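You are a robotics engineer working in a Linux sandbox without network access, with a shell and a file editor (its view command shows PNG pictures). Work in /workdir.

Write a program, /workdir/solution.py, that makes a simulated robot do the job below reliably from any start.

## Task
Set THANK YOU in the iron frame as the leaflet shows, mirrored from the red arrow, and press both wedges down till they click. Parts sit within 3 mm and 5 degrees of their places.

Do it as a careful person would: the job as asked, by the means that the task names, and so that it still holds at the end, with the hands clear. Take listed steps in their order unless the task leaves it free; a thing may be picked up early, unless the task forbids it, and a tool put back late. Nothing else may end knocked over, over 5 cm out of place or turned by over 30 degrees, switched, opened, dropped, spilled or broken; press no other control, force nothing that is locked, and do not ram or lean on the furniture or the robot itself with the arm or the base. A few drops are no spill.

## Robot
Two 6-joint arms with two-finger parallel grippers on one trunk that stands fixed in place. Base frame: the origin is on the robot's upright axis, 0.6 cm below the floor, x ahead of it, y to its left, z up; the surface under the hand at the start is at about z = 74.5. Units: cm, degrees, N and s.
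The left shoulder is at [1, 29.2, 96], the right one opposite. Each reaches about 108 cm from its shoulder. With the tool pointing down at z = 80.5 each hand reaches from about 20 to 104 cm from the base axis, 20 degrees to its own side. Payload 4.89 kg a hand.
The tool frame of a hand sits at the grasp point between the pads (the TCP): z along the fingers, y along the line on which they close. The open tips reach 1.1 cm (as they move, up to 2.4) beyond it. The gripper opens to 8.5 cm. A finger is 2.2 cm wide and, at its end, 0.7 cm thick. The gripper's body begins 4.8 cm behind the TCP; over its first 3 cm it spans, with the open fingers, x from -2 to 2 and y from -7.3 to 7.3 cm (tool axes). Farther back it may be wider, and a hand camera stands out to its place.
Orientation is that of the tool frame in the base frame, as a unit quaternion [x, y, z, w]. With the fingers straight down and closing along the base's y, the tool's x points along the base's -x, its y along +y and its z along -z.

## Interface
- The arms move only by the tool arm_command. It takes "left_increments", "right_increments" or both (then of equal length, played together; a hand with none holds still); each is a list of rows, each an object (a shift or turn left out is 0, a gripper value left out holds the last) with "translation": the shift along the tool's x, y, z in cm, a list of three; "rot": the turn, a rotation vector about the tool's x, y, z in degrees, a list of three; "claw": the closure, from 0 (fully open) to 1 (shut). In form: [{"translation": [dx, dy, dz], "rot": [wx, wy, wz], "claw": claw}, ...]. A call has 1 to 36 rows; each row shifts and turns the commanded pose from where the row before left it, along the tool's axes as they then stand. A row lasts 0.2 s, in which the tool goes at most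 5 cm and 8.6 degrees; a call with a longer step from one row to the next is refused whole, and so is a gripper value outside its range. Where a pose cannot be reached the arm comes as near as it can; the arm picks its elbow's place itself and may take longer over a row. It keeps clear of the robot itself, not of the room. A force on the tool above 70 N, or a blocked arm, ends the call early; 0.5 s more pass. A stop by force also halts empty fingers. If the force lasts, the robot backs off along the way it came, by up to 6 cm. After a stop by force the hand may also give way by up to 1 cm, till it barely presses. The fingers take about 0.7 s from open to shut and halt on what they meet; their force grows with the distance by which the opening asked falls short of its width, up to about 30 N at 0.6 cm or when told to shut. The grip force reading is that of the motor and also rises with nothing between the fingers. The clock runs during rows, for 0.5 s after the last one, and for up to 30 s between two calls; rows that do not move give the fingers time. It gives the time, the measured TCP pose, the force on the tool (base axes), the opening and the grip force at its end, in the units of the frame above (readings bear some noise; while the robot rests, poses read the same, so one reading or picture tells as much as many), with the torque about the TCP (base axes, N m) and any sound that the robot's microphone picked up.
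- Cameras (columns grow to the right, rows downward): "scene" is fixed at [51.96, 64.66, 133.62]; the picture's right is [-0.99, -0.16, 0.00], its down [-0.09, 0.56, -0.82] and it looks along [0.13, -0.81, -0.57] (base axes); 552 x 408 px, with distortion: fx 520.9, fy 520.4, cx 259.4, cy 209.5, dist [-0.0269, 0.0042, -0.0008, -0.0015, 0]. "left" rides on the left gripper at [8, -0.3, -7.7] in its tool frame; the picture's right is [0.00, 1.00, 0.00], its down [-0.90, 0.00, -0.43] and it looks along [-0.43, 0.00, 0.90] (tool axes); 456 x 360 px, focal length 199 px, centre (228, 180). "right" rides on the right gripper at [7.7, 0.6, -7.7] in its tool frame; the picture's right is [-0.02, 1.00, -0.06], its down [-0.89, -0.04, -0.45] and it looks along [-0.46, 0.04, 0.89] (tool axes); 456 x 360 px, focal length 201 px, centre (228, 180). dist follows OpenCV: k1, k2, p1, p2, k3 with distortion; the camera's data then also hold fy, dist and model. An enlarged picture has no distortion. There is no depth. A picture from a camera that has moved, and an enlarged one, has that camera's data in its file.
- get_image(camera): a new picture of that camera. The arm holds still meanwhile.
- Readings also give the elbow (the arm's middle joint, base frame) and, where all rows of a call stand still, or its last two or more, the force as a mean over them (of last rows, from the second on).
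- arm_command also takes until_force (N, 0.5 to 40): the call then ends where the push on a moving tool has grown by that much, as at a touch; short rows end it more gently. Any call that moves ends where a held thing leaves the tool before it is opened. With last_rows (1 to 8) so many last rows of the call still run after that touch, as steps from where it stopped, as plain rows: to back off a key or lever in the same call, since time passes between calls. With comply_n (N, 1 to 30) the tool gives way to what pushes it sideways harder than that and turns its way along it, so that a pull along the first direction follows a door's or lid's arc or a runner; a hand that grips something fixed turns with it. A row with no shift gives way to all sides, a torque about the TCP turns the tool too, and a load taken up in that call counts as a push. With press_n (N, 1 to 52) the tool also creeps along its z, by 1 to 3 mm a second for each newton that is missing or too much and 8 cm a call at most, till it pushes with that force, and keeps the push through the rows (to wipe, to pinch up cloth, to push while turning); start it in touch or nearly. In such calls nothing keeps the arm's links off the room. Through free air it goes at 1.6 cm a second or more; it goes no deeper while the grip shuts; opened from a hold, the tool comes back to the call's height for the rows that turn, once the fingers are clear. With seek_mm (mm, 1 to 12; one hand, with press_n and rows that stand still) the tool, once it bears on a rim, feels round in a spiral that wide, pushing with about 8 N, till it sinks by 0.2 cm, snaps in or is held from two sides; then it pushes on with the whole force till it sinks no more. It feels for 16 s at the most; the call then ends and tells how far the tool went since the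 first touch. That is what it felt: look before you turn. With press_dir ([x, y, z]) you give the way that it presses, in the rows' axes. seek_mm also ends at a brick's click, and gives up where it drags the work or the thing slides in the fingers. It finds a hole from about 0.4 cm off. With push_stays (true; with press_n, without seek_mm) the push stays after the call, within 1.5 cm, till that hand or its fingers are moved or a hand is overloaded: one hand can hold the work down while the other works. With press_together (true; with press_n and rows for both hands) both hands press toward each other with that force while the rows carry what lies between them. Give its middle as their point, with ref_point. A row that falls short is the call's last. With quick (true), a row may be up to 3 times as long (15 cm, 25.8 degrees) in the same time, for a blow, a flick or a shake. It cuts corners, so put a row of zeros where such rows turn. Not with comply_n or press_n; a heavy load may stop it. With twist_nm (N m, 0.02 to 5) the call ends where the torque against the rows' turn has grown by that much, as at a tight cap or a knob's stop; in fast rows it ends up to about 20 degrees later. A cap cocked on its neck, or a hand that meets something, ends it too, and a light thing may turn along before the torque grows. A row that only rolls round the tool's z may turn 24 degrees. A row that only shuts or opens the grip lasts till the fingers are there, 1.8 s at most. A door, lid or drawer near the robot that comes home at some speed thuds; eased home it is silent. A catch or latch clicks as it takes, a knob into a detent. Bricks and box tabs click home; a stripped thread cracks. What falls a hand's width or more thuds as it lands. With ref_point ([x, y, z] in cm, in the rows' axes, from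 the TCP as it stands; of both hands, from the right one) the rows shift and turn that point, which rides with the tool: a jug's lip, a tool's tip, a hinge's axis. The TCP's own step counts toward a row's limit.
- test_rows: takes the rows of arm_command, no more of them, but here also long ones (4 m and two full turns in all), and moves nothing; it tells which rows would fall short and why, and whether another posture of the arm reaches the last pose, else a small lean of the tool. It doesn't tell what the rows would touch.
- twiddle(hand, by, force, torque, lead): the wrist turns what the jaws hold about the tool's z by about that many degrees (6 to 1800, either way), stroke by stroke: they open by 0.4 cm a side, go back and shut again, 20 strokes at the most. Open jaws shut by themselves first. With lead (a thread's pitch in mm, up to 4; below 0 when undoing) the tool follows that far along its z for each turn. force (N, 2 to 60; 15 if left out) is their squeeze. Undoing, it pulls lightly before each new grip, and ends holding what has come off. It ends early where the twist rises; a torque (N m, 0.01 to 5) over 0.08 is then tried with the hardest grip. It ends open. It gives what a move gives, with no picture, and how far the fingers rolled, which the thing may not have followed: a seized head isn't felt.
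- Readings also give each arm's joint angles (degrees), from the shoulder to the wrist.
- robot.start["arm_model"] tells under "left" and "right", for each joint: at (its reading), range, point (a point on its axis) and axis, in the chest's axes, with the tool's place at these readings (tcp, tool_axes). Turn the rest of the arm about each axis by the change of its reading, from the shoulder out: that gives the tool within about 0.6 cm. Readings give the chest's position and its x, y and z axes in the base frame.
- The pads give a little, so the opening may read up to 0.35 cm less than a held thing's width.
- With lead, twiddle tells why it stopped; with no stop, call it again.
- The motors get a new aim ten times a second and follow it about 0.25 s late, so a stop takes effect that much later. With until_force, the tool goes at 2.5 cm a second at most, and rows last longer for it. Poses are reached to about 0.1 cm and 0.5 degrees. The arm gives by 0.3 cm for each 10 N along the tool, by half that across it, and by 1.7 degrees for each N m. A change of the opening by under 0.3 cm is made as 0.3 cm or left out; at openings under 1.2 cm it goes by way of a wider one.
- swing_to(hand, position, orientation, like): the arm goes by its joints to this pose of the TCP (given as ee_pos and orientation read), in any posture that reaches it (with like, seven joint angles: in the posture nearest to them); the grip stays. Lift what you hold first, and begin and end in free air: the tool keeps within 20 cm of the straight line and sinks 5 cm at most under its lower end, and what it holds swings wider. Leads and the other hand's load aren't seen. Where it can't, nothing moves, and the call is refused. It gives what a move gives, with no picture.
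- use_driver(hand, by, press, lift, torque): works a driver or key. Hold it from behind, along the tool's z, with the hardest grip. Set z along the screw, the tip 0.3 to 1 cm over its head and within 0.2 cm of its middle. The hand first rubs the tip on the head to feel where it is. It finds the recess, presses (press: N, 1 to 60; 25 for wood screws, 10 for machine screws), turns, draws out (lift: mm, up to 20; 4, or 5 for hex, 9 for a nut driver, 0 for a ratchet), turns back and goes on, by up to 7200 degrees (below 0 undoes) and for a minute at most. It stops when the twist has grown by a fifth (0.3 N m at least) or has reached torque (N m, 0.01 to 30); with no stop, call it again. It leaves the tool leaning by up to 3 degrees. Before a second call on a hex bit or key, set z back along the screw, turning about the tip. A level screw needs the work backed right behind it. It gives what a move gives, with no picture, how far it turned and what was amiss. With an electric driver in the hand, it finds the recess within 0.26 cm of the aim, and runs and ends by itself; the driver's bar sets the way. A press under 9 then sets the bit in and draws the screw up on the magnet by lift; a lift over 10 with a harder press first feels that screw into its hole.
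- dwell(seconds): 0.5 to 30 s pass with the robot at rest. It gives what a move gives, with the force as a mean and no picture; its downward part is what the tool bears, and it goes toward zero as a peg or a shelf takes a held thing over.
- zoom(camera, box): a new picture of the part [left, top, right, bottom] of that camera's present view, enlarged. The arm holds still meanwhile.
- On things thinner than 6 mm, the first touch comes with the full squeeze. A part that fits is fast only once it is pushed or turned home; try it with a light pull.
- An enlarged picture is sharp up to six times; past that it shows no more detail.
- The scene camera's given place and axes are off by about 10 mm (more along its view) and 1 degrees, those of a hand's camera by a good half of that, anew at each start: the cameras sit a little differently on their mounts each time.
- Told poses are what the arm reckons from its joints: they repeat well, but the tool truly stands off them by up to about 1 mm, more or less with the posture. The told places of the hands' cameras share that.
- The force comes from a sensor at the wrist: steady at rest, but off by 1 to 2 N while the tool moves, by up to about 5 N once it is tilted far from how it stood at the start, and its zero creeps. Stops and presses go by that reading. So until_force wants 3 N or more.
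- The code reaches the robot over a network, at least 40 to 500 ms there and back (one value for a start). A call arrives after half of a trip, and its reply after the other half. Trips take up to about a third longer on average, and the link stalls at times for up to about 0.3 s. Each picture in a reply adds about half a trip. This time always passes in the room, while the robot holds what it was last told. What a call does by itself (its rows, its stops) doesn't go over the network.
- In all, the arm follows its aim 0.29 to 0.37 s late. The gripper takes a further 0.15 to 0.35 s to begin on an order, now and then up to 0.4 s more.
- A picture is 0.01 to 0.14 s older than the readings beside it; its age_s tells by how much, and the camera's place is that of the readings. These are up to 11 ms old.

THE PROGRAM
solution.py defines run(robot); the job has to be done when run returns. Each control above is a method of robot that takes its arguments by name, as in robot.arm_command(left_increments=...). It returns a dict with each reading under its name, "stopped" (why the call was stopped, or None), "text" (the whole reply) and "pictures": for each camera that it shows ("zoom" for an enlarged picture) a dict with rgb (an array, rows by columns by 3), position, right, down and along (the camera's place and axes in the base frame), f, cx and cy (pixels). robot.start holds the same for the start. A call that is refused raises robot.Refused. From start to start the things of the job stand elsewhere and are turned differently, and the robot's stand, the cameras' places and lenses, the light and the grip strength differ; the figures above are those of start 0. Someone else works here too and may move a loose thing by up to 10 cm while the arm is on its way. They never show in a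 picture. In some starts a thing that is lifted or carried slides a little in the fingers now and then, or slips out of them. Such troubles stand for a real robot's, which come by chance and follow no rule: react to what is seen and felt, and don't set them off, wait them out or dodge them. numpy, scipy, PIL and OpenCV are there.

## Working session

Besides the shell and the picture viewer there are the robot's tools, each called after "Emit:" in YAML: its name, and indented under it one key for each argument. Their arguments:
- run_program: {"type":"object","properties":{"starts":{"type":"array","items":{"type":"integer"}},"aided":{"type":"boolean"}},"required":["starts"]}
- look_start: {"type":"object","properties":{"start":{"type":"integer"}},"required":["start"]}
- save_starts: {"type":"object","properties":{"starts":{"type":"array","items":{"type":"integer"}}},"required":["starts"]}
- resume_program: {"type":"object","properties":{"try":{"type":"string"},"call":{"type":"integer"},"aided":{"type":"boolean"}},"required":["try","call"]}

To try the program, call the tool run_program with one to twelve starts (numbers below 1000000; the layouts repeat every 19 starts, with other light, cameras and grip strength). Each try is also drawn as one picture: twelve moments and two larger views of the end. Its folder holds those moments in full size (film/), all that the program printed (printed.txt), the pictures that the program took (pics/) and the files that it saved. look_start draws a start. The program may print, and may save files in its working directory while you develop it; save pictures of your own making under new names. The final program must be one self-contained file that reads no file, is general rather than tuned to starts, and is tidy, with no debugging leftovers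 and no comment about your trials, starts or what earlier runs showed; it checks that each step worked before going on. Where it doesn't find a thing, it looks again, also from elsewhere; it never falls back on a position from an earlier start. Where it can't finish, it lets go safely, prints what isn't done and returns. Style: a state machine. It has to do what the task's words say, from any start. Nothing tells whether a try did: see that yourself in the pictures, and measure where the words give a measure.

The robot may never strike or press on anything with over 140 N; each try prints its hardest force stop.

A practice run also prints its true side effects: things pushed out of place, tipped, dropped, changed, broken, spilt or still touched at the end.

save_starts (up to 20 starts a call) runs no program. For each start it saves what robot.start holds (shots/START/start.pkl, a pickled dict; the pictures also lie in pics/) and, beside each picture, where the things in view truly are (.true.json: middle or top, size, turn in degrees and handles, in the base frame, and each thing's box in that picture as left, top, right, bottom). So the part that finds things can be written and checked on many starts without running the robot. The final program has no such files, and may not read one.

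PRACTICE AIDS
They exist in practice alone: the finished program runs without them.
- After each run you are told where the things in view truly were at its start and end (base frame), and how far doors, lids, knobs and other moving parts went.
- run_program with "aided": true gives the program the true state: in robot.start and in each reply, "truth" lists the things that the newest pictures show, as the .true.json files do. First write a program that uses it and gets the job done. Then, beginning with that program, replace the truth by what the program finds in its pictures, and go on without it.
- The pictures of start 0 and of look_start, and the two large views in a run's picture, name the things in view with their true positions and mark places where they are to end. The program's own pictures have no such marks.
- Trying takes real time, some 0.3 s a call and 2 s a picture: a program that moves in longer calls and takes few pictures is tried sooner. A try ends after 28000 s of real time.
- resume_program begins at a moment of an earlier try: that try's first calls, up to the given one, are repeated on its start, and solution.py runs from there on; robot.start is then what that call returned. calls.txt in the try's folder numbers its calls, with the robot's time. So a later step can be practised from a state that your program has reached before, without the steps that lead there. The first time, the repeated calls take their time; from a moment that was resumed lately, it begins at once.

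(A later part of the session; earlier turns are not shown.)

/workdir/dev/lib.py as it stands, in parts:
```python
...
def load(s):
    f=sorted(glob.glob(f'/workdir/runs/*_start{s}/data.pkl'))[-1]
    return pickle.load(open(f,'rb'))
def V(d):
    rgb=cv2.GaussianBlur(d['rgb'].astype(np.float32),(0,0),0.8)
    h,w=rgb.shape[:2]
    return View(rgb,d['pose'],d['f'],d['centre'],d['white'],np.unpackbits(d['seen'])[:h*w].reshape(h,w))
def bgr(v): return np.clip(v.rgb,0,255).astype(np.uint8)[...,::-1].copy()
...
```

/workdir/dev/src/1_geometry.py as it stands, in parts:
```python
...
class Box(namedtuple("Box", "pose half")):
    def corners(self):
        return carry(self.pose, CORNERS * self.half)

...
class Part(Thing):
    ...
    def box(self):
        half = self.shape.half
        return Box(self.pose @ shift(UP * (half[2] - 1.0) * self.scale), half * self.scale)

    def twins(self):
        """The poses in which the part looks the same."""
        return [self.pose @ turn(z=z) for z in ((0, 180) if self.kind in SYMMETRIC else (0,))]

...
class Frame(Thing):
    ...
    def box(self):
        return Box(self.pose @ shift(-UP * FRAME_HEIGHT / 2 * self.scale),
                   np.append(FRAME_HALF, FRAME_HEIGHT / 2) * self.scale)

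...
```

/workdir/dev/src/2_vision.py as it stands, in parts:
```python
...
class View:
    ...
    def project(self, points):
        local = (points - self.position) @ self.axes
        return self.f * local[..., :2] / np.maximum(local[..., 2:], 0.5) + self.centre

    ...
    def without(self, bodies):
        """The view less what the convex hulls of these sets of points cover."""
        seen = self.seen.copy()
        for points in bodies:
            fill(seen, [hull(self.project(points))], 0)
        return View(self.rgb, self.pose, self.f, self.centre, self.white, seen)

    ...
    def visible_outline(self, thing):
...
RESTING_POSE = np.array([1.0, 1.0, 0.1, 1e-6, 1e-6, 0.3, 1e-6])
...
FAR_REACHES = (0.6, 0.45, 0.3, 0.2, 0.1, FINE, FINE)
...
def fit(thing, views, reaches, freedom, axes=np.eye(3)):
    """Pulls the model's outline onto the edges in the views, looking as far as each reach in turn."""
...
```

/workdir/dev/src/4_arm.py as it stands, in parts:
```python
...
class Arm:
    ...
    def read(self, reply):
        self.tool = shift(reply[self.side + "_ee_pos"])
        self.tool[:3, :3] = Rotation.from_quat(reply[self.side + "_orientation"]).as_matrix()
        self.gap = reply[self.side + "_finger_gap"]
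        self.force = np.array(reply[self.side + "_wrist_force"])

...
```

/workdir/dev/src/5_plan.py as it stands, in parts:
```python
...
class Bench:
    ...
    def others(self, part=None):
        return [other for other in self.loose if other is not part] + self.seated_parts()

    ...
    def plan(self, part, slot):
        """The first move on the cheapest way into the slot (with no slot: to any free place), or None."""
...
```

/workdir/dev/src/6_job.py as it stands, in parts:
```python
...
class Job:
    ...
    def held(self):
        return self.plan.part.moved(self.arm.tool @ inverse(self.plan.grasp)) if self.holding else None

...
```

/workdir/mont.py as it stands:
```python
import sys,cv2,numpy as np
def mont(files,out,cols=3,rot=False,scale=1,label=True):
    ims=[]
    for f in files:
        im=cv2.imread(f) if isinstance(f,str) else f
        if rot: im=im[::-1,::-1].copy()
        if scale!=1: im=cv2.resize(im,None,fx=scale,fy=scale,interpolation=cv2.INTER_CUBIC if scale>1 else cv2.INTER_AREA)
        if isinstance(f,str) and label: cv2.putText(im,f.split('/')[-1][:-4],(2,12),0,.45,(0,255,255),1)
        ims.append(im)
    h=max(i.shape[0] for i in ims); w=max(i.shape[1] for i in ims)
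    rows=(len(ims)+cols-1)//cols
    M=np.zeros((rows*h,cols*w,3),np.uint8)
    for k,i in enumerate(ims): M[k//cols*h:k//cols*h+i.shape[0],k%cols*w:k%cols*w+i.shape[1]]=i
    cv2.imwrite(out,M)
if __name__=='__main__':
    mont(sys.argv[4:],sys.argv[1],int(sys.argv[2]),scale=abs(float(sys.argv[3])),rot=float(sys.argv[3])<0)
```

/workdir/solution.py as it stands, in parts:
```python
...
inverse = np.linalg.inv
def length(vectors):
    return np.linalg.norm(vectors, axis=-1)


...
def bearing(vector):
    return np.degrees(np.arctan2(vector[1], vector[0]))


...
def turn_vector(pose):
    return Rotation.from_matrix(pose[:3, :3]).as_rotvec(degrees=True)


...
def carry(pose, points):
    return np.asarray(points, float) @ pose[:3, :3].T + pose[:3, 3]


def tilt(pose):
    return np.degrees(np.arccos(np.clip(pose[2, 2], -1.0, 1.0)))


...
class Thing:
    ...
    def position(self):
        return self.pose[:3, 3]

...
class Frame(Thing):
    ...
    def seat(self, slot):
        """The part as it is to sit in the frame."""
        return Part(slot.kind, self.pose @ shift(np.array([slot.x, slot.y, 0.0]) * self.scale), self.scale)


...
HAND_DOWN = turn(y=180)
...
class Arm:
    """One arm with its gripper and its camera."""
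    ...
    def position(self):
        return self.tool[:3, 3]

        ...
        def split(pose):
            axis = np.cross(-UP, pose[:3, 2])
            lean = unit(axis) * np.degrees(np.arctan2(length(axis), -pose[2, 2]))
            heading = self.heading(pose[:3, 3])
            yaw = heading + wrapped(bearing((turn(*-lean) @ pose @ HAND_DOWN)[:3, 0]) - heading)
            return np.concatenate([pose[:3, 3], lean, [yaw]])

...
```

```bash
cd /workdir && df -h . | tail -1 && du -sh runs && ls runs/009_start9/pics | head -4 && head -c 600 runs/009_start9/calls.txt; cat > dev/debug.py <<'EOF'


# ---- development instrumentation
import pickle, sys, time, os
np.set_printoptions(suppress=True, linewidth=200, precision=2)
_LOG = []
def log(*a):
    _LOG[0].write(' '.join(('%.3f' % x if isinstance(x, (float, np.floating)) else str(x)) for x in a) + '\n'); _LOG[0].flush()
class Recorder:
    def __init__(s, robot): s.r, s.Refused, s.start, s.calls, s.t, s.pics = robot, robot.Refused, robot.start, [], 0, 0
    def __getattr__(s, n):
        def f(**k):
            try: r = getattr(s.r, n)(**k)
            except s.Refused as e: s.calls.append((n, k, str(e))); raise
            s.t = r.get('t', s.t); s.pics += n == 'zoom'
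            s.calls.append((n, k, {**r, 'pictures': {c: {a: b for a, b in p.items() if a != 'rgb'} for c, p in r['pictures'].items()}}))
            extra = {a: b for a, b in r.items() if not a.startswith(('left_', 'right_', 'chest')) and a not in ('t', 'text', 'pictures', 'truth') and b}
            if extra: log('      #%d' % len(s.calls), str(extra)[:260])
            return r
        return f
def instrument(job, rec):
    G = globals()
    def wrap(obj, name, after=None, before=None):
        orig = obj[name] if isinstance(obj, dict) else getattr(obj, name)
        def f(*a, **k):
            if before: before(*a, **k)
            r = orig(*a, **k)
            if after: after(r, *a, **k)
            return r
        f.__name__ = name
        if isinstance(obj, dict): obj[name] = f
        else: setattr(obj, name, f)
    for n in 'find_frame calibrate survey search pick set_down bring insert check_seat press inspect recover finish give_up'.split():
        def b(n=n):
            p = job.plan
            log('[%s] #%d t=%.0f pic=%d cpu=%.0f' % (n, len(rec.calls), rec.t, rec.pics, time.process_time()), *((p.part.kind, p.arm.side, p.cost, 'slot' if p.slot else 'STOP', p.part.position, p.grasp[:3, 3], turn_vector(inverse(HAND_DOWN) @ p.grasp)) if n == 'pick' else ()))
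        wrap(job, n, before=b)
    def mm(r, part, view):
        c = sys._getframe(2).f_code.co_name
        if c != 'recognise':
            log('    mismatch', c, part.kind, float(r), 'q', float(part.quality), 'pic', rec.pics, 'in frame', carry(inverse(job.bench.frame.pose), part.position))
        if 'HOOK' in G: G['HOOK'](c, part, view, r, rec.pics)
    wrap(G, 'mismatch', mm)
    wrap(G, 'recognise', lambda r, v, p, g, o: log('    recognise', len(v), r[0].kind, float(r[1]), float(r[2]), r[0].position, 'tilt %.0f' % tilt(r[0].pose), 'pic', rec.pics))
    wrap(G, 'solve_hand_eye', lambda r, *a, **k: log('    handeye', r[0][:3, 3], turn_vector(r[0]), r[1].position, float(bearing(r[1].pose[:3, 0])), float(r[1].scale * 19.5), r[2] * 10))
    S = {}
    wrap(job, 'track_frame', lambda r, *a, **k: log('    frame q', float(job.bench.frame.quality), 'moved', carry(inverse(S['f'].pose), job.bench.frame.position), float(turn_vector(inverse(S['f'].pose) @ job.bench.frame.pose)[2]), 'pic', rec.pics), lambda *a, **k: S.update(f=job.bench.frame))
    def grasp(r, *a, **k):
        a, b = inverse(S['g']), inverse(job.plan.grasp)
        log('    grasp change', b[:3, 3] - a[:3, 3], turn_vector(b @ inverse(a)), 'gap %.2f/%.2f' % (job.arm.gap, job.plan.width))
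    wrap(job, 'measure_grasp', grasp, lambda *a, **k: S.update(g=job.plan.grasp))
    def seated(r, part, slot, *a):
        if part.kind == slot.kind:
            e = min((inverse(t) @ part.pose for t in job.bench.frame.seat(slot).twins()), key=lambda e: -e[0, 0])
            if length(e[:3, 3]) < 3: log('    seated', part.kind, r, e[:3, 3], turn_vector(e))
    wrap(job.bench, 'is_seated', seated)
    for arm in job.arms:
        def rel(arm=arm): return carry(inverse(job.seat()), job.held().position) if job.holding and job.plan.slot else ''
        wrap(arm, 'feel', lambda r, way, *a, arm=arm, rel=rel, **k: log('    feel', r, 'way %.2f went %.2f' % (length(way), length(arm.position - S['p'])), 'F', arm.force, rel()), lambda *a, arm=arm, **k: S.update(p=arm.position.copy()))
        wrap(arm, 'settle', lambda r, goal, arm=arm: log('    settle', len(rec.calls) - S['n'], (inverse(goal) @ arm.tool)[:3, 3], turn_vector(inverse(goal) @ arm.tool)), lambda g: S.update(n=len(rec.calls)))
    G['print'] = lambda *a: (sys.stdout.write(' '.join(map(str, a))[:150] + '\n'), log('PRINT', *a))
def run(robot, name='log.txt'):
    _LOG[:] = [open(name, 'w')]
    rec = Recorder(robot); job = Job(rec); instrument(job, rec); globals()['JOB'] = job
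    try: job.run()
    finally:
        if name == 'log.txt': pickle.dump((robot.start, rec.calls), open('record.pkl', 'wb'))
EOF
cat > build.sh <<'EOF'
#!/bin/bash
cd /workdir
cat dev/src/[0-9]*.py > dev/final.py
if [ "$1" = final ]; then cp dev/final.py solution.py; else cat dev/final.py dev/debug.py > solution.py; fi
python3 -m py_compile solution.py && wc -l solution.py
EOF
chmod +x build.sh; ./build.sh
```

```text
/dev/vda        252G  2.2G   80G   3% /
537M	runs
000_left.json
000_left.png
000_right.json
000_right.png
1 3.7 s arm_command
2 6.4 s arm_command
3 6.8 s zoom
4 7.5 s zoom
5 9.2 s dwell
6 9.6 s zoom
7 11.2 s dwell
8 11.6 s zoom
9 15.0 s arm_command
10 15.4 s zoom
11 16.0 s zoom
12 17.6 s dwell
13 18.0 s zoom
14 19.6 s dwell
15 20.0 s zoom
16 25.7 s arm_command
17 26.1 s zoom
18 26.6 s zoom
19 28.2 s dwell
20 28.6 s zoom
21 30.1 s dwell
22 30.5 s zoom
23 34.0 s arm_command
24 34.3 s zoom
25 34.9 s zoom
26 36.5 s dwell
27 36.9 s zoom
28 38.5 s dwell
29 39.0 s zoom
30 41.6 s arm_command
31 42.0 s zoom
32 42.7 s zoom
33 44.3 s dwell
34 44.7 s zoom
35 46.3 s dwell
36 46.7 s zoom
37 49.4 s arm_command
31696 solution.py
```

Emit:
run_program:
  starts: [7,9]

```text
start 7: the program ran to its end; ended at 156 s after 74 calls; force stops 0; side effects: none; picture: runs/010_start7/film.png
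truly, at the start (base frame, cm): letter t block middle [73.9, -33.2, 75.1], turned 73.0 degrees; letter h block middle [79.4, 3.8, 75.9], turned 12.0 degrees; letter a block middle [80.2, 33.9, 75.9], turned -17.0 degrees; letter n block middle [52.9, 15.8, 75.5], turned -164.0 degrees; letter k block middle [85.1, -19.3, 75.5], turned 163.0 degrees; letter y block middle [72.2, 29.2, 75.9], turned 130.0 degrees; letter o block middle [60.5, -26.3, 75.9], turned 2.0 degrees; letter u block middle [77.3, 39.0, 75.5], turned -70.0 degrees; sprig block middle [65.1, 28.4, 75.9], turned -175.0 degrees; brass wedge middle [80.8, -3.6, 75.7], turned 141.0 degrees; brass wedge middle [74.4, -26.6, 75.7], turned 172.0 degrees; letter e block middle [69.5, -11.4, 75.8], turned -92.0 degrees; iron type frame middle [69.4, 3.9, 75.5], turned -90.0 degrees; green project board middle [68.9, 3.9, 74.2], turned -90.0 degrees; letter l block middle [77.0, 19.3, 75.8], turned -85.0 degrees
truly, at the end (base frame, cm): letter t block middle [73.9, -33.2, 75.1], turned 73.0 degrees; letter h block middle [79.4, 3.8, 75.9], turned 12.0 degrees; letter a block middle [80.2, 33.9, 75.9], turned -17.0 degrees; letter n block middle [52.9, 15.8, 75.5], turned -164.0 degrees; letter k block middle [85.1, -19.3, 75.5], turned 163.0 degrees; letter y block middle [72.2, 29.2, 75.9], turned 130.0 degrees; letter o block middle [60.5, -26.3, 75.9], turned 2.0 degrees; letter u block middle [77.3, 39.0, 75.5], turned -70.0 degrees; sprig block middle [65.1, 28.4, 75.9], turned -175.0 degrees; brass wedge middle [80.8, -3.6, 75.7], turned 141.0 degrees; brass wedge middle [74.4, -26.6, 75.7], turned 172.0 degrees
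Setback in calibrate: the frame is not where it was
Setback in calibrate: the frame is not where it was
Setback in calibrate: the frame is not where it was
Setback in calibrate: the frame is not where it was
Not done. Not in the frame: T, H, A, N, K, Y, O, U, sprig, wedge, wedge; wedges that clicked: 0 of 2.

start 9: the program ran to its end; ended at 7006 s after 1694 calls; force stops 0; side effects: none; picture: runs/010_start9/film.png
truly, at the start (base frame, cm): letter t block middle [54.4, -12.2, 76.0], turned 178.0 degrees; letter h block middle [51.0, -18.8, 76.0], turned 146.0 degrees; letter a block middle [53.2, 36.3, 76.0], turned 38.0 degrees; letter n block middle [45.6, 11.0, 75.6], turned 162.0 degrees; letter k block middle [72.4, 17.0, 76.0], turned 168.0 degrees; letter y block middle [45.4, 31.3, 75.6], turned -169.0 degrees; letter o block middle [69.7, -19.0, 76.0], turned -27.0 degrees; letter u block middle [76.2, -10.3, 76.0], turned -86.0 degrees; sprig block middle [56.2, 46.2, 75.7], turned -17.0 degrees; brass wedge middle [63.9, -12.0, 75.9], turned -129.0 degrees; brass wedge middle [76.7, -17.2, 75.9], turned 63.0 degrees; letter e block middle [63.0, -5.7, 76.0], turned -90.0 degrees; letter l block middle [69.3, 26.4, 76.0], turned -83.0 degrees; iron type frame middle [62.4, 10.2, 75.6], turned -88.0 degrees; green project board middle [61.9, 10.2, 74.5], turned -88.0 degrees; greeting leaflet middle [88.9, 15.4, 87.4], turned -86.0 degrees
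truly, at the end (base frame, cm): letter a block middle [65.0, 9.0, 76.4], turned -87.0 degrees; letter n block middle [64.9, 12.1, 76.4], turned 92.0 degrees; letter k block middle [64.8, 15.1, 76.4], turned -88.0 degrees; letter y block middle [60.0, 3.5, 76.4], turned -88.0 degrees; letter u block middle [59.8, 9.4, 76.4], turned -88.0 degrees; sprig block middle [59.6, 13.4, 76.4], turned -88.0 degrees; brass wedge middle [76.7, -17.2, 75.9], turned 63.0 degrees
Setback in pick: the T does not lie as it did
Setback in check_seat: the T does not seem to sit in its place
Setback in bring: stopped in row 11 (left hand): the held thing left the tool; the commanded pose is now the measured one
Setback in bring: the frame is not where it was
Setback in bring: the frame is not where it was
Setback in bring: the frame is not where it was
Setback in bring: the frame is not where it was
Setback in bring: the frame is not where it was
Setback in bring: the frame is not where it was
Setback in bring: the frame is not where it was
Setback in bring: the frame is not where it was
Setback in bring: the frame is not where it was
Setback in bring: the frame is not where it was
Setback in bring: the frame is not where it was
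Setback in check_seat: the Y does not seem to sit in its place
Setback in bring: the frame is not where it was
Setback in bring: the frame is not where it was
Setback in bring: the frame is not where it was
Setback in bring: the frame is not where it was
Setback in inspect: the T does not seem to sit in its place
Not done. Not in the frame: T, H, A, N, K, wedge, wedge; wedges that clicked: 0 of 2.
```

```bash
cd /workdir && wc dev/src/* dev/debug.py solution.py && cat runs/010_start7/log.txt | head -8 && head -100 runs/010_start9/log.txt | cut -c1-190
```

```text
   333   1718  13619 dev/src/1_geometry.py
   207   1322  11133 dev/src/2_vision.py
   206   1225  10342 dev/src/3_scene.py
   197   1115  10005 dev/src/4_arm.py
   225   1564  13138 dev/src/5_plan.py
   461   2458  23345 dev/src/6_job.py
    67    518   4567 dev/debug.py
  1696   9920  86149 solution.py
  3392  19840 172298 total
[find_frame] #0 t=0 pic=0 cpu=1
      #1 {"left joints allow a turn about the tool's z of": [170.0, -170.0]}
      #2 {"right joints allow a turn about the tool's z of": [150.0, -190.0]}
      #4 {"right joints allow a turn about the tool's z of": [170.0, -170.0]}
[calibrate] #5 t=9 pic=2 cpu=1
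      #6 {"right joints allow a turn about the tool's z of": [170.0, -170.0]}
      #7 {"left joints allow a turn about the tool's z of": [190.0, -150.0]}
      #9 {"left joints allow a turn about the tool's z of": [200.0, -140.0]}
[find_frame] #0 t=0 pic=0 cpu=1
      #1 {"left joints allow a turn about the tool's z of": [170.0, -170.0]}
      #2 {"right joints allow a turn about the tool's z of": [150.0, -190.0]}
      #4 {"right joints allow a turn about the tool's z of": [170.0, -170.0]}
[calibrate] #5 t=8 pic=2 cpu=1
      #6 {"right joints allow a turn about the tool's z of": [170.0, -170.0]}
      #7 {"left joints allow a turn about the tool's z of": [200.0, -150.0]}
      #9 {"left joints allow a turn about the tool's z of": [200.0, -140.0]}
      #11 {"left joints allow a turn about the tool's z of": [180.0, -160.0]}
      #13 {"left joints allow a turn about the tool's z of": [100.0, -240.0]}
      #15 {"left joints allow a turn about the tool's z of": [190.0, -160.0]}
      #17 {"left joints allow a turn about the tool's z of": [270.0, -70.0]}
    handeye [-0.33  0.41 -0.33] [ 0.06  0.1  -0.04] [62.28 10.22 76.37] -87.578 18.562 [0.06 0.13 0.05 0.13 0.12 0.14]
      #19 {"left joints allow a turn about the tool's z of": [170.0, -170.0]}
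      #20 {"right joints allow a turn about the tool's z of": [130.0, -210.0]}
      #22 {"right joints allow a turn about the tool's z of": [150.0, -200.0]}
      #24 {"right joints allow a turn about the tool's z of": [130.0, -210.0]}
      #26 {"right joints allow a turn about the tool's z of": [50.0, -290.0]}
      #28 {"right joints allow a turn about the tool's z of": [150.0, -200.0]}
      #30 {"right joints allow a turn about the tool's z of": [230.0, -120.0]}
    handeye [-0.25 -1.19 -0.3 ] [ 0.22 -0.2  -0.08] [62.31 10.19 76.31] -87.598 18.562 [0.12 1.17 0.27 0.81 0.1  0.28]
[survey] #31 t=67 pic=14 cpu=2
      #32 {"right joints allow a turn about the tool's z of": [120.0, -220.0]}
      #34 {"right joints allow a turn about the tool's z of": [200.0, -140.0]}
      #36 {"right joints allow a turn about the tool's z of": [170.0, -170.0]}
      #37 {"left joints allow a turn about the tool's z of": [150.0, -190.0]}
      #39 {"left joints allow a turn about the tool's z of": [240.0, -110.0]}
      #41 {"left joints allow a turn about the tool's z of": [170.0, -180.0]}
      #43 {"left joints allow a turn about the tool's z of": [220.0, -120.0]}
      #45 {"left joints allow a turn about the tool's z of": [120.0, -220.0]}
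      #47 {"left joints allow a turn about the tool's z of": [210.0, -130.0]}
      #49 {"left joints allow a turn about the tool's z of": [160.0, -190.0]}
      #51 {"left joints allow a turn about the tool's z of": [240.0, -110.0]}
    frame q 0.884 moved [-0.04 -0.04  0.09] 0.062 pic 24
      #53 {"left joints allow a turn about the tool's z of": [170.0, -170.0]}
      #54 {"right joints allow a turn about the tool's z of": [110.0, -230.0]}
      #56 {"right joints allow a turn about the tool's z of": [220.0, -130.0]}
    recognise 2 O 0.042 0.094 [ 69.64 -19.06  75.76] tilt 0 pic 26
      #58 {"right joints allow a turn about the tool's z of": [170.0, -170.0]}
      #59 {"left joints allow a turn about the tool's z of": [110.0, -230.0]}
      #61 {"left joints allow a turn about the tool's z of": [220.0, -120.0]}
    recognise 2 A 0.036 0.269 [53.13 36.3  75.78] tilt 0 pic 28
      #63 {"left joints allow a turn about the tool's z of": [130.0, -210.0]}
      #65 {"left joints allow a turn about the tool's z of": [240.0, -110.0]}
    recognise 2 K 0.050 0.231 [72.32 17.05 75.81] tilt 0 pic 30
      #67 {"left joints allow a turn about the tool's z of": [160.0, -180.0]}
      #69 {"left joints allow a turn about the tool's z of": [260.0, -90.0]}
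    recognise 2 E 0.030 0.141 [62.94 -5.7  75.86] tilt 0 pic 32
      #71 {"left joints allow a turn about the tool's z of": [130.0, -220.0]}
      #73 {"left joints allow a turn about the tool's z of": [230.0, -110.0]}
    recognise 2 L 0.065 0.243 [69.26 26.43 75.82] tilt 0 pic 34
      #75 {"left joints allow a turn about the tool's z of": [170.0, -170.0]}
      #76 {"right joints allow a turn about the tool's z of": [100.0, -240.0]}
      #78 {"right joints allow a turn about the tool's z of": [210.0, -130.0]}
    recognise 2 T 0.025 0.119 [ 54.33 -12.16  75.77] tilt 0 pic 36
      #80 {"right joints allow a turn about the tool's z of": [170.0, -170.0]}
      #81 {"left joints allow a turn about the tool's z of": [110.0, -230.0]}
      #83 {"left joints allow a turn about the tool's z of": [230.0, -110.0]}
    recognise 2 Y 0.050 0.218 [45.39 31.29 75.45] tilt 27 pic 38
      #85 {"left joints allow a turn about the tool's z of": [170.0, -170.0]}
      #86 {"right joints allow a turn about the tool's z of": [100.0, -240.0]}
      #88 {"right joints allow a turn about the tool's z of": [210.0, -130.0]}
    recognise 2 wedge 0.027 0.126 [ 63.85 -12.06  75.77] tilt 0 pic 40
      #90 {"right joints allow a turn about the tool's z of": [110.0, -240.0]}
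      #92 {"right joints allow a turn about the tool's z of": [210.0, -130.0]}
    recognise 2 U 0.023 0.158 [ 76.14 -10.29  75.73] tilt 0 pic 42
      #94 {"right joints allow a turn about the tool's z of": [110.0, -240.0]}
      #96 {"right joints allow a turn about the tool's z of": [220.0, -130.0]}
    recognise 2 H 0.045 0.173 [ 50.98 -18.76  75.76] tilt 0 pic 44
      #98 {"right joints allow a turn about the tool's z of": [110.0, -230.0]}
      #100 {"right joints allow a turn about the tool's z of": [220.0, -130.0]}
    recognise 2 wedge 0.066 0.117 [ 76.64 -17.18  75.71] tilt 0 pic 46
      #102 {"right joints allow a turn about the tool's z of": [170.0, -170.0]}
      #103 {"left joints allow a turn about the tool's z of": [100.0, -250.0]}
      #105 {"left joints allow a turn about the tool's z of": [210.0, -140.0]}
    recognise 2 sprig 0.063 0.180 [56.23 46.15 75.46] tilt 13 pic 48
      #107 {"left joints allow a turn about the tool's z of": [150.0, -190.0]}
      #109 {"left joints allow a turn about the tool's z of": [250.0, -90.0]}
    recognise 2 N 0.064 0.280 [45.6  11.   75.37] tilt 17 pic 50
[pick] #110 t=285 pic=50 cpu=29 T right 2.139 slot [ 54.33 -12.16  75.77] [-0.    0.    2.19] [0. 0. 0.]
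      #111 {"left joints allow a turn about the tool's z of": [170.0, -170.0]}
      #112 {"right joints allow a turn about the tool's z of": [330.0, -10.0]}
    mismatch pick T 1.150 q 0.000 pic 51 in frame [22.02 -8.89 -0.63]
PRINT Setback in pick: the T does not lie as it did
[recover] #113 t=299 pic=51 cpu=29
      #114 {"right joints allow a turn about the tool's z of": [330.0, -10.0]}
      #115 {"right joints allow a turn about the tool's z of": [170.0, -170.0]}
      #116 {"left joints allow a turn about the tool's z of": [160.0, -190.0]}
      #118 {"left joints allow a turn about the tool's z of": [240.0, -110.0]}
    frame q 0.893 moved [-0.   -0.02  0.06] -0.028 pic 53
      #120 {"left joints allow a turn about the tool's z of": [170.0, -170.0]}
      #121 {"right joints allow a turn about the tool's z of": [110.0, -240.0]}
      #123 {"right joints allow a turn about the tool's z of": [200.0, -140.0]}
      #125 {"right joints allow a turn about the tool's z of": [110.0, -240.0]}
      #127 {"right joints allow a turn about the tool's z of": [210.0, -130.0]}
    recognise 2 T 0.023 0.121 [ 60.21 -15.17  75.77] tilt 0 pic 57
      #129 {"right joints allow a turn about the tool's z of": [110.0, -230.0]}
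      #131 {"right joints allow a turn about the tool's z of": [220.0, -130.0]}
    recognise 2 L 0.136 0.008 [ 69.27 -19.54  75.8 ] tilt 0 pic 59
      #133 {"right joints allow a turn about the tool's z of": [160.0, -180.0]}
```

```bash
cd /workdir && ls -l --time-style=full-iso runs/010_start9/pics/ | sed -n '2p;8p;$p' | cut -c30-; ls runs/010_start9/pics | wc -l; ls runs/010_start9/pics | sed -n 7,10p; sed -i "s/('left_', 'right_', 'chest')/('left', 'right', 'chest')/; s/str(extra)\[:260\]/str(extra)[:110]/" dev/debug.py; grep -v "joints allow" runs/010_start7/log.txt | head -8;  grep -v "joints allow" runs/010_start9/log.txt | sed -n 26,125p | cut -c1-150
```

```text
95 1970-01-01 00:00:00.000000000 +0000 000_left.json
97 1970-01-01 00:00:00.000000000 +0000 003_zoom.json
75 1970-01-01 00:00:00.000000000 +0000 998_zoom.png
1370
003_zoom.json
003_zoom.png
006_zoom.json
006_zoom.png
[find_frame] #0 t=0 pic=0 cpu=1
[calibrate] #5 t=9 pic=2 cpu=1
PRINT Setback in calibrate: the frame is not where it was
[recover] #18 t=36 pic=8 cpu=1
[find_frame] #18 t=36 pic=8 cpu=1
[calibrate] #23 t=47 pic=10 cpu=1
PRINT Setback in calibrate: the frame is not where it was
[recover] #36 t=74 pic=16 cpu=2
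    recognise 2 L 0.136 0.008 [ 69.27 -19.54  75.8 ] tilt 0 pic 59
    recognise 3 L 0.152 0.002 [ 68.98 -18.73  75.82] tilt 0 pic 60
    recognise 4 L 0.155 0.013 [ 69.   -18.74  75.8 ] tilt 0 pic 61
    recognise 5 L 0.324 0.003 [ 69.   -18.74  75.8 ] tilt 0 pic 62
[pick] #138 t=373 pic=62 cpu=39 T right 2.202 slot [ 60.21 -15.17  75.77] [ 0.   -0.    2.19] [  -0.   -0. -180.]
    mismatch pick T 0.019 q 0.938 pic 63 in frame [25.29 -3.16 -0.63]
    feel False way 2.60 went 2.62 F [0.5 0.9 0.1] 
[bring] #144 t=392 pic=63 cpu=39
    mismatch measure_grasp T 0.041 q 0.783 pic 64 in frame [1.69 2.76 4.27]
    grasp change [ 0.03 -0.07 -0.  ] [-0.   -0.46 -0.2 ] gap 3.25/3.24
    frame q 0.906 moved [ 0.08  0.1  -0.09] -0.041 pic 65
[insert] #147 t=396 pic=65 cpu=39
    feel False way 1.60 went 1.57 F [ 1.6  0.9 -0.5] [-0.45  0.19  1.37]
    mismatch measure_grasp T 0.038 q 0.891 pic 66 in frame [6.13 2.76 1.37]
    grasp change [-0.02 -0.    0.02] [ 0.    0.7  -0.02] gap 3.25/3.24
    frame q 0.728 moved [-0.2  -0.01 -0.02] 0.024 pic 66
    settle 5 [ 0.04 -0.01  0.03] [ 0.11 -0.04 -0.03]
    feel False way 0.99 went 0.95 F [1.2 1.7 0.4] [-0.6  -0.01  0.32]
    feel False way 0.63 went 0.63 F [ 1.   2.1 -0.3] [ 0.02 -0.03  0.24]
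[check_seat] #159 t=418 pic=66 cpu=39
    mismatch check_seat T 0.123 q 0.693 pic 67 in frame [6.52 2.62 0.13]
    seated T False [-0.12  0.    0.13] [ 1.96  6.73 -0.58]
PRINT Setback in check_seat: the T does not seem to sit in its place
[recover] #160 t=418 pic=67 cpu=39
    frame q 0.840 moved [ 0.12 -0.08  0.08] 0.080 pic 69
    recognise 2 T 0.152 0.132 [65.13  3.96 76.27] tilt 0 pic 73
    recognise 2 T 0.152 0.132 [65.13  3.96 76.27] tilt 0 pic 73
    recognise 3 T 0.136 0.160 [65.13  3.96 76.31] tilt 0 pic 74
    recognise 4 T 0.120 0.150 [65.14  3.96 76.3 ] tilt 0 pic 75
    recognise 5 T 0.136 0.141 [65.13  3.96 76.3 ] tilt 0 pic 76
    seated T False [-0.25 -0.02 -0.13] [-0.   -0.   -0.26]
[pick] #181 t=505 pic=76 cpu=92 T left 6.900 slot [65.13  3.96 76.3 ] [-0.    0.    2.74] [0. 0. 0.]
    mismatch pick T 0.038 q 0.844 pic 77 in frame [ 6.32  2.64 -0.07]
    feel False way 2.63 went 2.63 F [0.7 0.5 0.2] 
[bring] #187 t=540 pic=77 cpu=92
    mismatch measure_grasp T 0.053 q 0.755 pic 78 in frame [1.48 2.8  4.29]
    grasp change [ 0.06  0.08 -0.02] [ 0.   -0.56 -0.2 ] gap 3.25/3.24
    frame q 0.916 moved [-0.03  0.07 -0.04] -0.100 pic 79
[insert] #190 t=542 pic=79 cpu=92
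    feel False way 1.60 went 1.57 F [ 0.7 -0.1  0.8] [-0.65  0.16  1.33]
    mismatch measure_grasp T 0.067 q 0.835 pic 80 in frame [5.97 2.76 1.35]
    grasp change [ 0.03  0.01 -0.04] [-0.    0.06  0.01] gap 3.25/3.24
    frame q 0.917 moved [ 0.01  0.02 -0.02] 0.053 pic 80
    settle 5 [ 0.07 -0.05 -0.04] [ 0.14  0.32 -0.18]
    feel True way 1.34 went 1.24 F [-0.1  0.2  0.5] [-0.57 -0.02  0.1 ]
    feel False way 0.60 went 0.49 F [0.5 3.2 0.8] [-0.09 -0.03  0.08]
[check_seat] #202 t=566 pic=80 cpu=92
    mismatch check_seat T 0.038 q 0.922 pic 81 in frame [6.61 2.57 0.11]
    seated T True [-0.03 -0.05  0.11] [-0.02 -0.35  0.02]
[pick] #203 t=566 pic=81 cpu=92 H right 2.511 slot [ 50.98 -18.76  75.76] [-0.45  0.    2.19] [0. 0. 0.]
    mismatch pick H 0.039 q 0.946 pic 82 in frame [ 28.46 -12.65  -0.55]
    feel False way 2.46 went 2.55 F [1.  1.6 0.2] 
[bring] #210 t=585 pic=82 cpu=93
    mismatch measure_grasp H 0.032 q 0.921 pic 83 in frame [-0.78  2.59  3.95]
    grasp change [-0.01  0.01  0.37] [ 0.01  4.54 -0.29] gap 3.25/3.24
    frame q 0.858 moved [ 0.17 -0.01 -0.04] -0.117 pic 84
[insert] #214 t=590 pic=84 cpu=93
    feel False way 1.60 went 1.59 F [ 0.8  1.5 -1. ] [-0.52  0.03  1.29]
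    mismatch measure_grasp H 0.039 q 0.935 pic 85 in frame [3.66 2.63 1.32]
    grasp change [-0.01  0.    0.02] [ 0.    0.09 -0.2 ] gap 3.25/3.24
    frame q 0.764 moved [-0.11  0.03 -0.02] 0.091 pic 85
    settle 5 [-0.01 -0.03  0.  ] [0.03 0.24 0.24]
    feel False way 1.20 went 1.19 F [2.  1.  0.2] [-0.59 -0.01  0.11]
    feel False way 0.62 went 0.62 F [ 1.4  3.4 -0.5] [ 0.02 -0.01  0.07]
[check_seat] #226 t=612 pic=85 cpu=93
    mismatch check_seat H 0.055 q 0.902 pic 86 in frame [4.03 2.57 0.09]
    seated H True [-0.1  -0.05  0.09] [-0.25 -0.44 -0.36]
[pick] #227 t=612 pic=86 cpu=93 A left 2.300 slot [53.13 36.3  75.78] [-0.45  0.    2.19] [0. 0. 0.]
    mismatch pick A 0.036 q 0.868 pic 87 in frame [-26.45  -8.19  -0.45]
    feel False way 2.54 went 2.56 F [0.4 0.7 0.8] 
[bring] #234 t=630 pic=87 cpu=93
PRINT Setback in bring: stopped in row 11 (left hand): the held thing left the tool; the commanded pose is now the measured one
[recover] #235 t=634 pic=87 cpu=93
    frame q 0.858 moved [-0.03 -0.09  0.06] -0.002 pic 89
    recognise 2 A 0.036 0.250 [58.67 25.91 75.81] tilt 0 pic 93
    recognise 2 A 0.036 0.260 [58.67 25.92 75.81] tilt 0 pic 97
[pick] #257 t=680 pic=97 cpu=97 A left 2.426 slot [58.67 25.92 75.81] [-0.45  0.    2.19] [0. 0. 0.]
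    mismatch pick A 0.028 q 0.912 pic 98 in frame [-15.89  -2.98  -0.48]
    feel False way 2.60 went 2.68 F [0.3 0.2 1. ] 
[bring] #263 t=697 pic=98 cpu=97
    mismatch measure_grasp A 0.043 q 0.826 pic 99 in frame [-3.66  2.49  4.21]
    grasp change [-0.05 -0.07  0.03] [-0.   -0.57  0.04] gap 3.25/3.24
    frame q 0.840 moved [-0.05  0.06  0.02] -0.103 pic 100
[insert] #266 t=700 pic=100 cpu=97
    feel False way 1.60 went 1.58 F [ 1.2  0.6 -0.2] [-0.57 -0.    1.24]
    mismatch measure_grasp A 0.060 q 0.771 pic 101 in frame [0.67 2.56 1.3 ]
    grasp change [ 0.04 -0.01 -0.04] [ 0.    0.   -0.06] gap 3.25/3.24
    frame q 0.905 moved [ 0.07  0.01 -0.02] 0.045 pic 101
    settle 5 [-0.01 -0.02  0.01] [0.22 0.22 0.03]
    feel False way 0.93 went 0.86 F [ 0.2  1.  -0.2] [-0.57  0.05  0.43]
    feel False way 0.60 went 0.55 F [ 0.4  3.5 -0.2] [-0.02  0.02  0.44]
[check_seat] #278 t=722 pic=101 cpu=97
    mismatch check_seat A 0.034 q 0.932 pic 102 in frame [1.19 2.6  0.07]
    seated A True [-0.07 -0.02  0.07] [-0.4  -0.42  0.15]
[pick] #279 t=722 pic=102 cpu=97 N left 2.512 slot [45.6  11.   75.37] [-0.45  0.    2.19] [0. 0. 0.]
    mismatch pick N 0.032 q 0.953 pic 103 in frame [ -1.5  -16.77  -0.94]
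    feel False way 2.52 went 2.52 F [0.9 0.3 2.1] 
[bring] #285 t=737 pic=103 cpu=97
    mismatch measure_grasp N 0.030 q 0.895 pic 104 in frame [-6.8   2.69  4.24]
    grasp change [-0.02  0.05  0.01] [0.   0.22 0.1 ] gap 3.25/3.24
```

```bash
cd /workdir && cat > dev/replay.py <<'EOF'
# usage: exec after lib.py; replay(dir, upto) runs the job against the recorded replies
exec(compile(open('/workdir/dev/debug.py').read(),'/workdir/dev/debug.py','exec'))
class End(BaseException): pass
class Replay:
    class Refused(Exception): pass
    def __init__(s,d,upto):
        s.start,s.calls=pickle.load(open(d+'/record.pkl','rb')); s.i=s.p=0; s.upto=min(upto,len(s.calls))
        s.files=sorted(glob.glob(d+'/pics/*_zoom.png'),key=lambda f:int(f.split('/')[-1].split('_')[0]))
    def __getattr__(s,n):
        def f(**k):
            if s.i>=s.upto: raise End
            m,_,r=s.calls[s.i]
            if m!=n: sys.stdout.write(f'diverged at {s.i} {m} {n}\n'); raise End
            s.i+=1
            if isinstance(r,str): raise s.Refused(r)
            if n=='zoom':
                r={**r,'pictures':{'zoom':{**r['pictures']['zoom'],'rgb':cv2.imread(s.files[s.p])[...,::-1].copy()}}}; s.p+=1
            return r
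        return f
def replay(d,upto=10**9):
    try: run(Replay(d,upto),'/workdir/tmp/replay_log.txt')
    except End: pass
def lay(v):
    l=v.layers; return (np.dstack([80/255*(1-v.seen),l[...,1]*.6+l[...,0],l[...,0]])*255*(.5+.5*v.seen[...,None])).clip(0,255).astype(np.uint8)
def over(v,thing,text=''):
    im=bgr(v); im[v.seen==0]=(im[v.seen==0]*.6+(50,0,0)).astype(np.uint8)
    p,n,r=v.visible_outline(thing)
    for q in v.project(p) if len(p) else []: cv2.circle(im,tuple(np.round(q).astype(int)),1,(0,0,255),-1)
    cv2.putText(im,text,(2,16),0,.55,(0,255,255),2); return im
EOF
cat > dev/cases.py <<'EOF'
# python3 dev/cases.py RUN_DIR SOURCE.py : replays a run with the source it ran with, and saves the inputs of the vision steps
import os,sys
os.environ['OMP_NUM_THREADS']='1'
import glob,pickle
exec(compile(open(sys.argv[2]).read(),sys.argv[2],'exec'))
exec(open('/workdir/dev/replay.py').read())
CASES=[]; RP=Replay(sys.argv[1],int(sys.argv[3]) if len(sys.argv)>3 else 10**9)
_look=Arm.look
def look(s,b):
    v=_look(s,b); PICS[id(v.rgb)]=(RP.files[RP.p-1],RP.p); return v
PICS={}; Arm.look=look
def pk(v): return dict(file=PICS[id(v.rgb)],pose=v.pose,f=v.f,centre=v.centre,white=v.white,seen=np.packbits(v.seen))
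_ff=fit_frame_afresh
def fit_frame_afresh(v,g,*a):
    r=_ff(v,g,*a); CASES.append(dict(c='afresh',views=[pk(v)],guess=g,args=a,r=r)); return r
_tf=Job.track_frame
def tf(s,views,*a,**k):
    CASES.append(dict(c='track',by=sys._getframe(2).f_code.co_name,views=[pk(v) for v in views],guess=s.bench.frame,others=[p for p in s.bench.others()+[s.held()] if p],r=None)); c=CASES[-1]; _tf(s,views,*a,**k); c['r']=s.bench.frame
Job.track_frame=tf
def HOOK(c,part,view,r,n): CASES.append(dict(c=c,views=[pk(view)],part=part,r=r,tool=JOB.arm.tool,frame=JOB.bench.frame,others=JOB.bench.others()))
_rc=recognise
def recognise(v,p,g,o):
    r=_rc(v,p,g,o); CASES.append(dict(c='recognise',views=[pk(x) for x in v],point=p,others=o,r=r,part=r[0],frame=JOB.bench.frame,board=JOB.bench.board)); return r
try: run(RP,'/workdir/tmp/replay_log.txt')
except End: pass
pickle.dump(CASES,open(sys.argv[1]+'/cases.pkl','wb'))
EOF
cat >> dev/lib.py <<'EOF'
exec(open('/workdir/dev/replay.py').read())
def CV(d):
    v=V({**d,'rgb':cv2.imread(d['file'][0])[...,::-1]}); v.n=d['file'][1]; return v
def cases(d): return pickle.load(open(f'/workdir/runs/{d}/cases.pkl','rb'))
EOF
mkdir -p dev/versions; cp dev/final.py dev/versions/v010.py
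time (python3 dev/cases.py /workdir/runs/010_start7 dev/versions/v010.py >/dev/null & timeout 550 python3 dev/cases.py /workdir/runs/010_start9 dev/versions/v010.py | tail -1; wait)
cat > tmp/a.py <<'EOF'
exec(open('/workdir/dev/lib.py').read())
ims=[]
for c in cases('010_start7')[:8]:
    v=CV(c['views'][0]); ims.append(over(v,c['r'],'%d q%.2f s%.2f'%(v.n,c['r'].quality,c['r'].scale))); print(c['r'].position)
mont(ims,'/workdir/tmp/m.png',4,False,.9)
EOF
python3 tmp/a.py
```

```text
[68.73  4.68 76.97]
[68.89  4.31 76.66]
[69.13  2.65 76.11]
[67.88  5.21 77.12]
[69.13  5.08 74.32]
[69.11  3.66 74.67]
[69.61  4.13 74.65]
[68.72  4.67 76.97]
real	9m10.015s
user	7m59.150s
sys	0m0.965s
```

View /workdir/tmp/m.png

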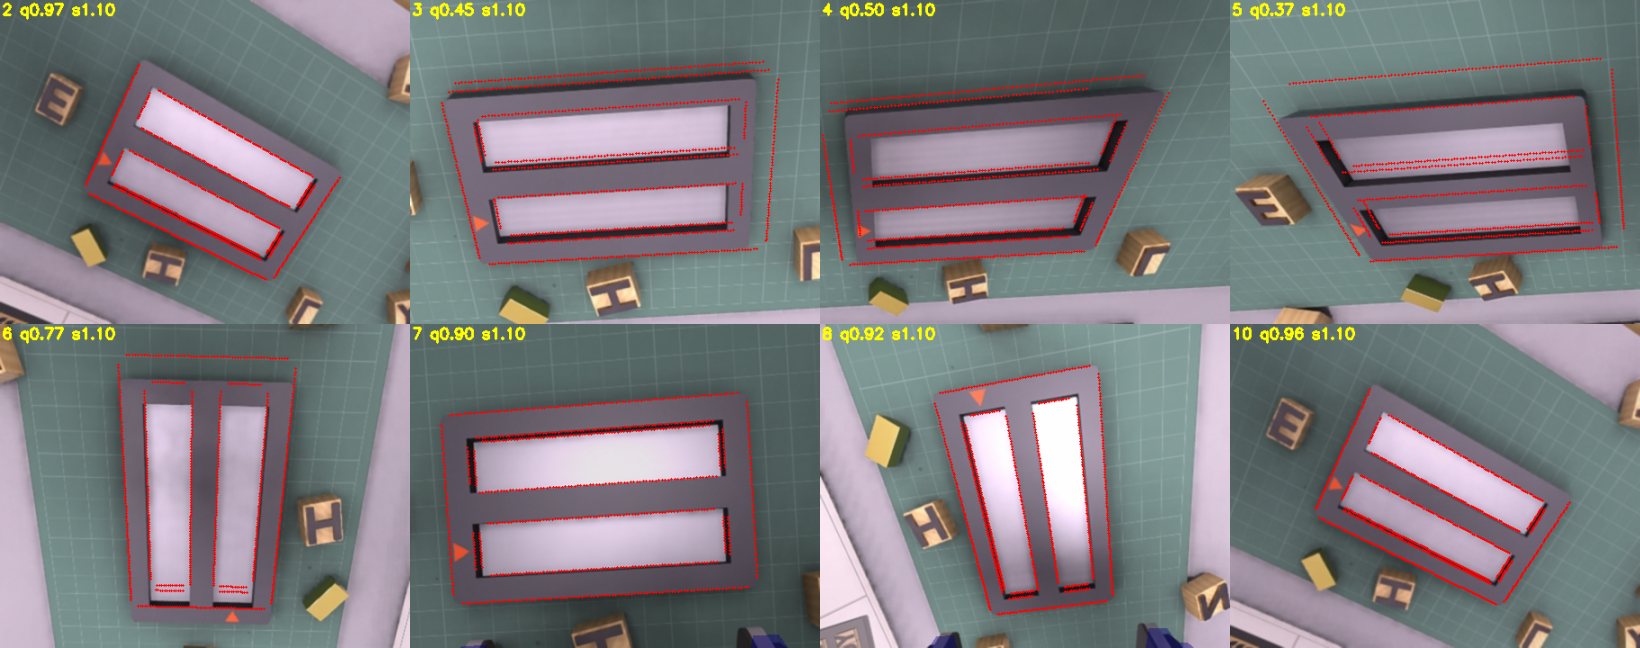

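```bash
cd /workdir && grep -n "Setback in bring: the frame\|Setback in check_seat: the Y\|Setback in inspect" -B3 -A1 runs/010_start9/log.txt | grep -v "joints allow" | sed -n '1,6p;$p' | cut -c1-150; grep -v "joints allow" runs/010_start9/log.txt | tail -5 | cut -c1-150; time timeout 300 python3 dev/cases.py /workdir/runs/010_start9 dev/versions/v010.py 330 | tail -1
cat > tmp/a.py <<'EOF'
exec(open('/workdir/dev/lib.py').read())
ims=[]
for c in cases('010_start9'):
    n=c['views'][-1]['file'][1]
    if c['c']=='track' and (c['r'] is None or n in(65,66,85,101)):
        v=CV(c['views'][0]).without([p.box().corners() for p in c['others']]); r=fit(c['guess'],[v],FAR_REACHES,RESTING_POSE); ims.append(over(v,r,'%d q%.2f'%(n,r.quality)))
    if c['c'] in('check_seat','measure_grasp') and n in(66,67):
        v=CV(c['views'][0]); ims+=[over(v,c['part'],'%d %.2f'%(n,c['r']))]+[lay(v)]*(n==67)
    if c['c']=='recognise' and n in(74,):
        for d in c['views'][:2]: v=CV(d); ims+=[over(v,c['part'],'%d'%v.n),lay(v)]
mont(ims[:12],'/workdir/tmp/m.png',4,False,.9)
EOF
python3 tmp/a.py
```

```text
307-    mismatch measure_grasp N 0.030 q 0.895 pic 104 in frame [-6.8   2.69  4.24]
308-    grasp change [-0.02  0.05  0.01] [0.   0.22 0.1 ] gap 3.25/3.24
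309:PRINT Setback in bring: the frame is not where it was
310-[recover] #288 t=740 pic=105 cpu=97
--
339-    mismatch measure_grasp N 0.021 q 0.971 pic 112 in frame [-6.96  2.54  3.82]
1017-[recover] #827 t=1881 pic=267 cpu=191
    recognise 5 K 0.345 0.004 [ 40.   -26.12  75.78] tilt 90 pic 678
    recognise 2 wedge 0.072 0.117 [ 76.61 -17.23  75.76] tilt 0 pic 682
[search] #1693 t=6998 pic=682 cpu=2916
[give_up] #1693 t=6998 pic=682 cpu=2916
PRINT Not done. Not in the frame: T, H, A, N, K, wedge, wedge; wedges that clicked: 0 of 2.
Setback in bring: the frame is not where it was
real	1m38.838s
user	1m36.819s
sys	0m0.259s
```

View /workdir/tmp/m.png

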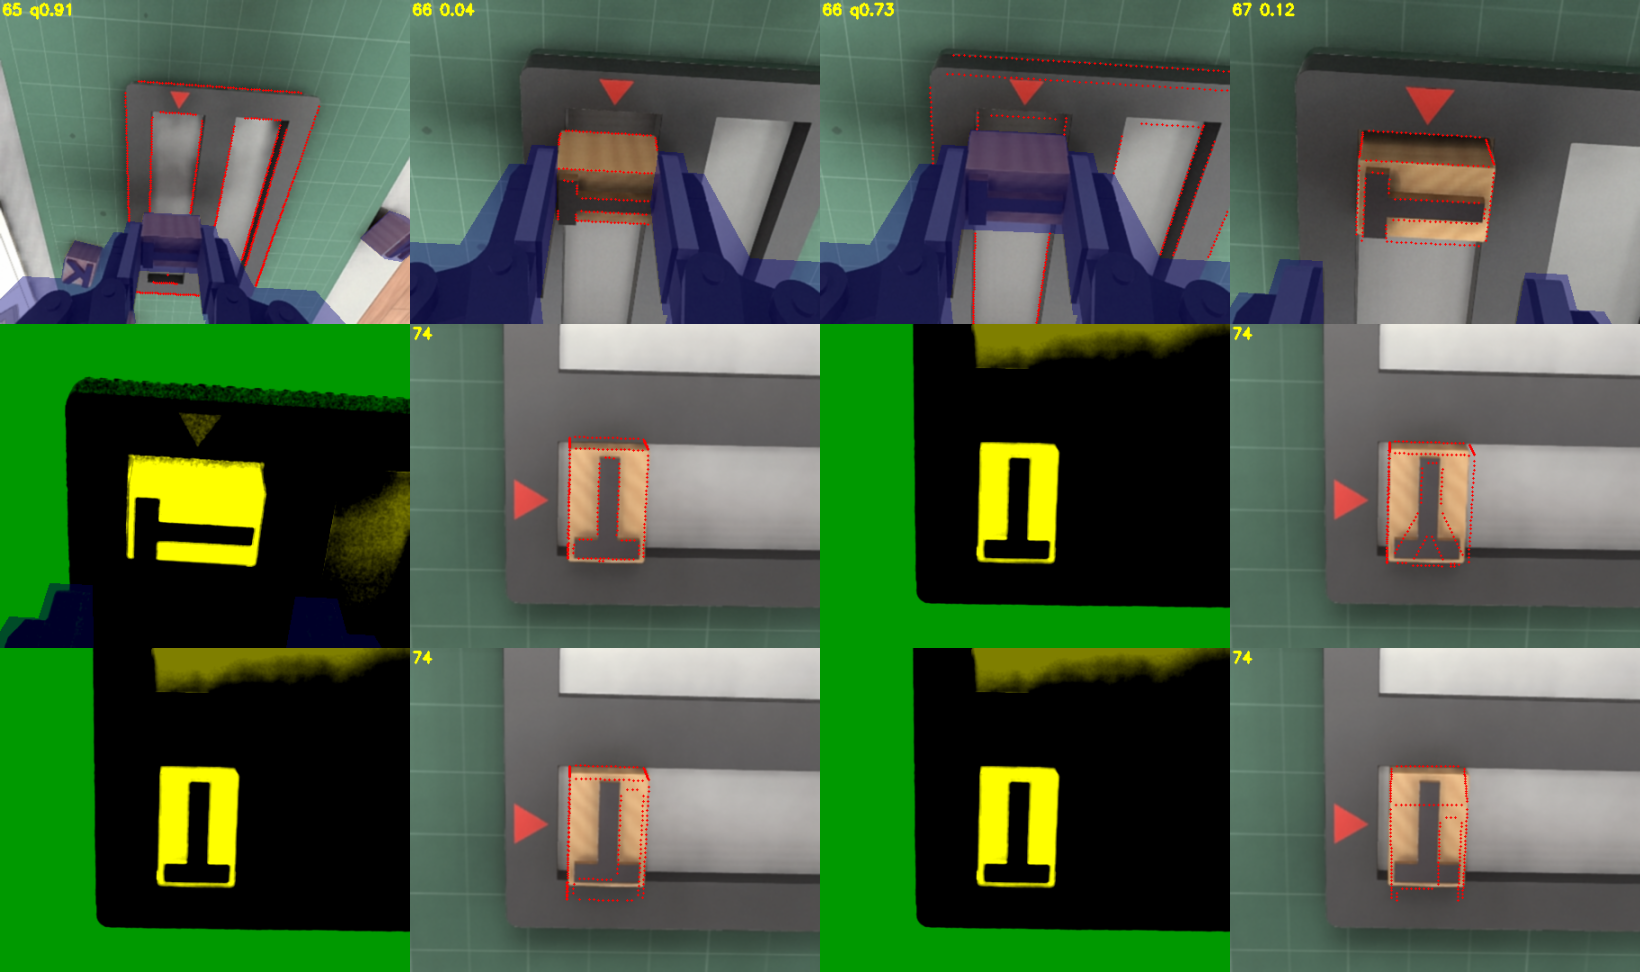

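```bash
cd /workdir && sed -i "s/^def HOOK(c,part,view,r,n): CASES/def HOOK(c,part,view,r,n): c=='recognise' or CASES/" dev/cases.py && cat > tmp/a.py <<'EOF'
exec(open('/workdir/dev/lib.py').read())
ims=[]
for c in cases('010_start9'):
    n=c['views'][-1]['file'][1]
    if c['c']=='track' and (c['r'] is None or n in(100,)):
        v=CV(c['views'][0]).without([p.box().corners() for p in c['others']]); r=fit(c['guess'],[v],FAR_REACHES,RESTING_POSE); ims+=[over(v,r,'%d q%.2f'%(n,r.quality)),lay(v)]
mont(ims[:4],'/workdir/tmp/m.png',4,False,.9)
EOF
python3 tmp/a.py; grep -v "joints allow" runs/010_start9/log.txt | grep -A8 "^\[inspect" | cut -c1-150 | head -12
```

```text
[inspect] #823 t=1873 pic=265 cpu=191
    frame q 0.904 moved [ 0.05 -0.02  0.01] 0.061 pic 267
    mismatch inspect T 0.188 q 0.796 pic 267 in frame [ 6.7   2.9  -0.13]
    mismatch inspect T 0.141 q 0.796 pic 267 in frame [ 6.7   2.9  -0.13]
    seated T False [ 0.06  0.28 -0.13] [11.85  1.47 -0.5 ]
PRINT Setback in inspect: the T does not seem to sit in its place
[recover] #827 t=1881 pic=267 cpu=191
    frame q 0.660 moved [-0.    0.32  0.05] -0.048 pic 269
    recognise 2 H 0.307 0.020 [65.04  6.12 76.29] tilt 0 pic 273
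```

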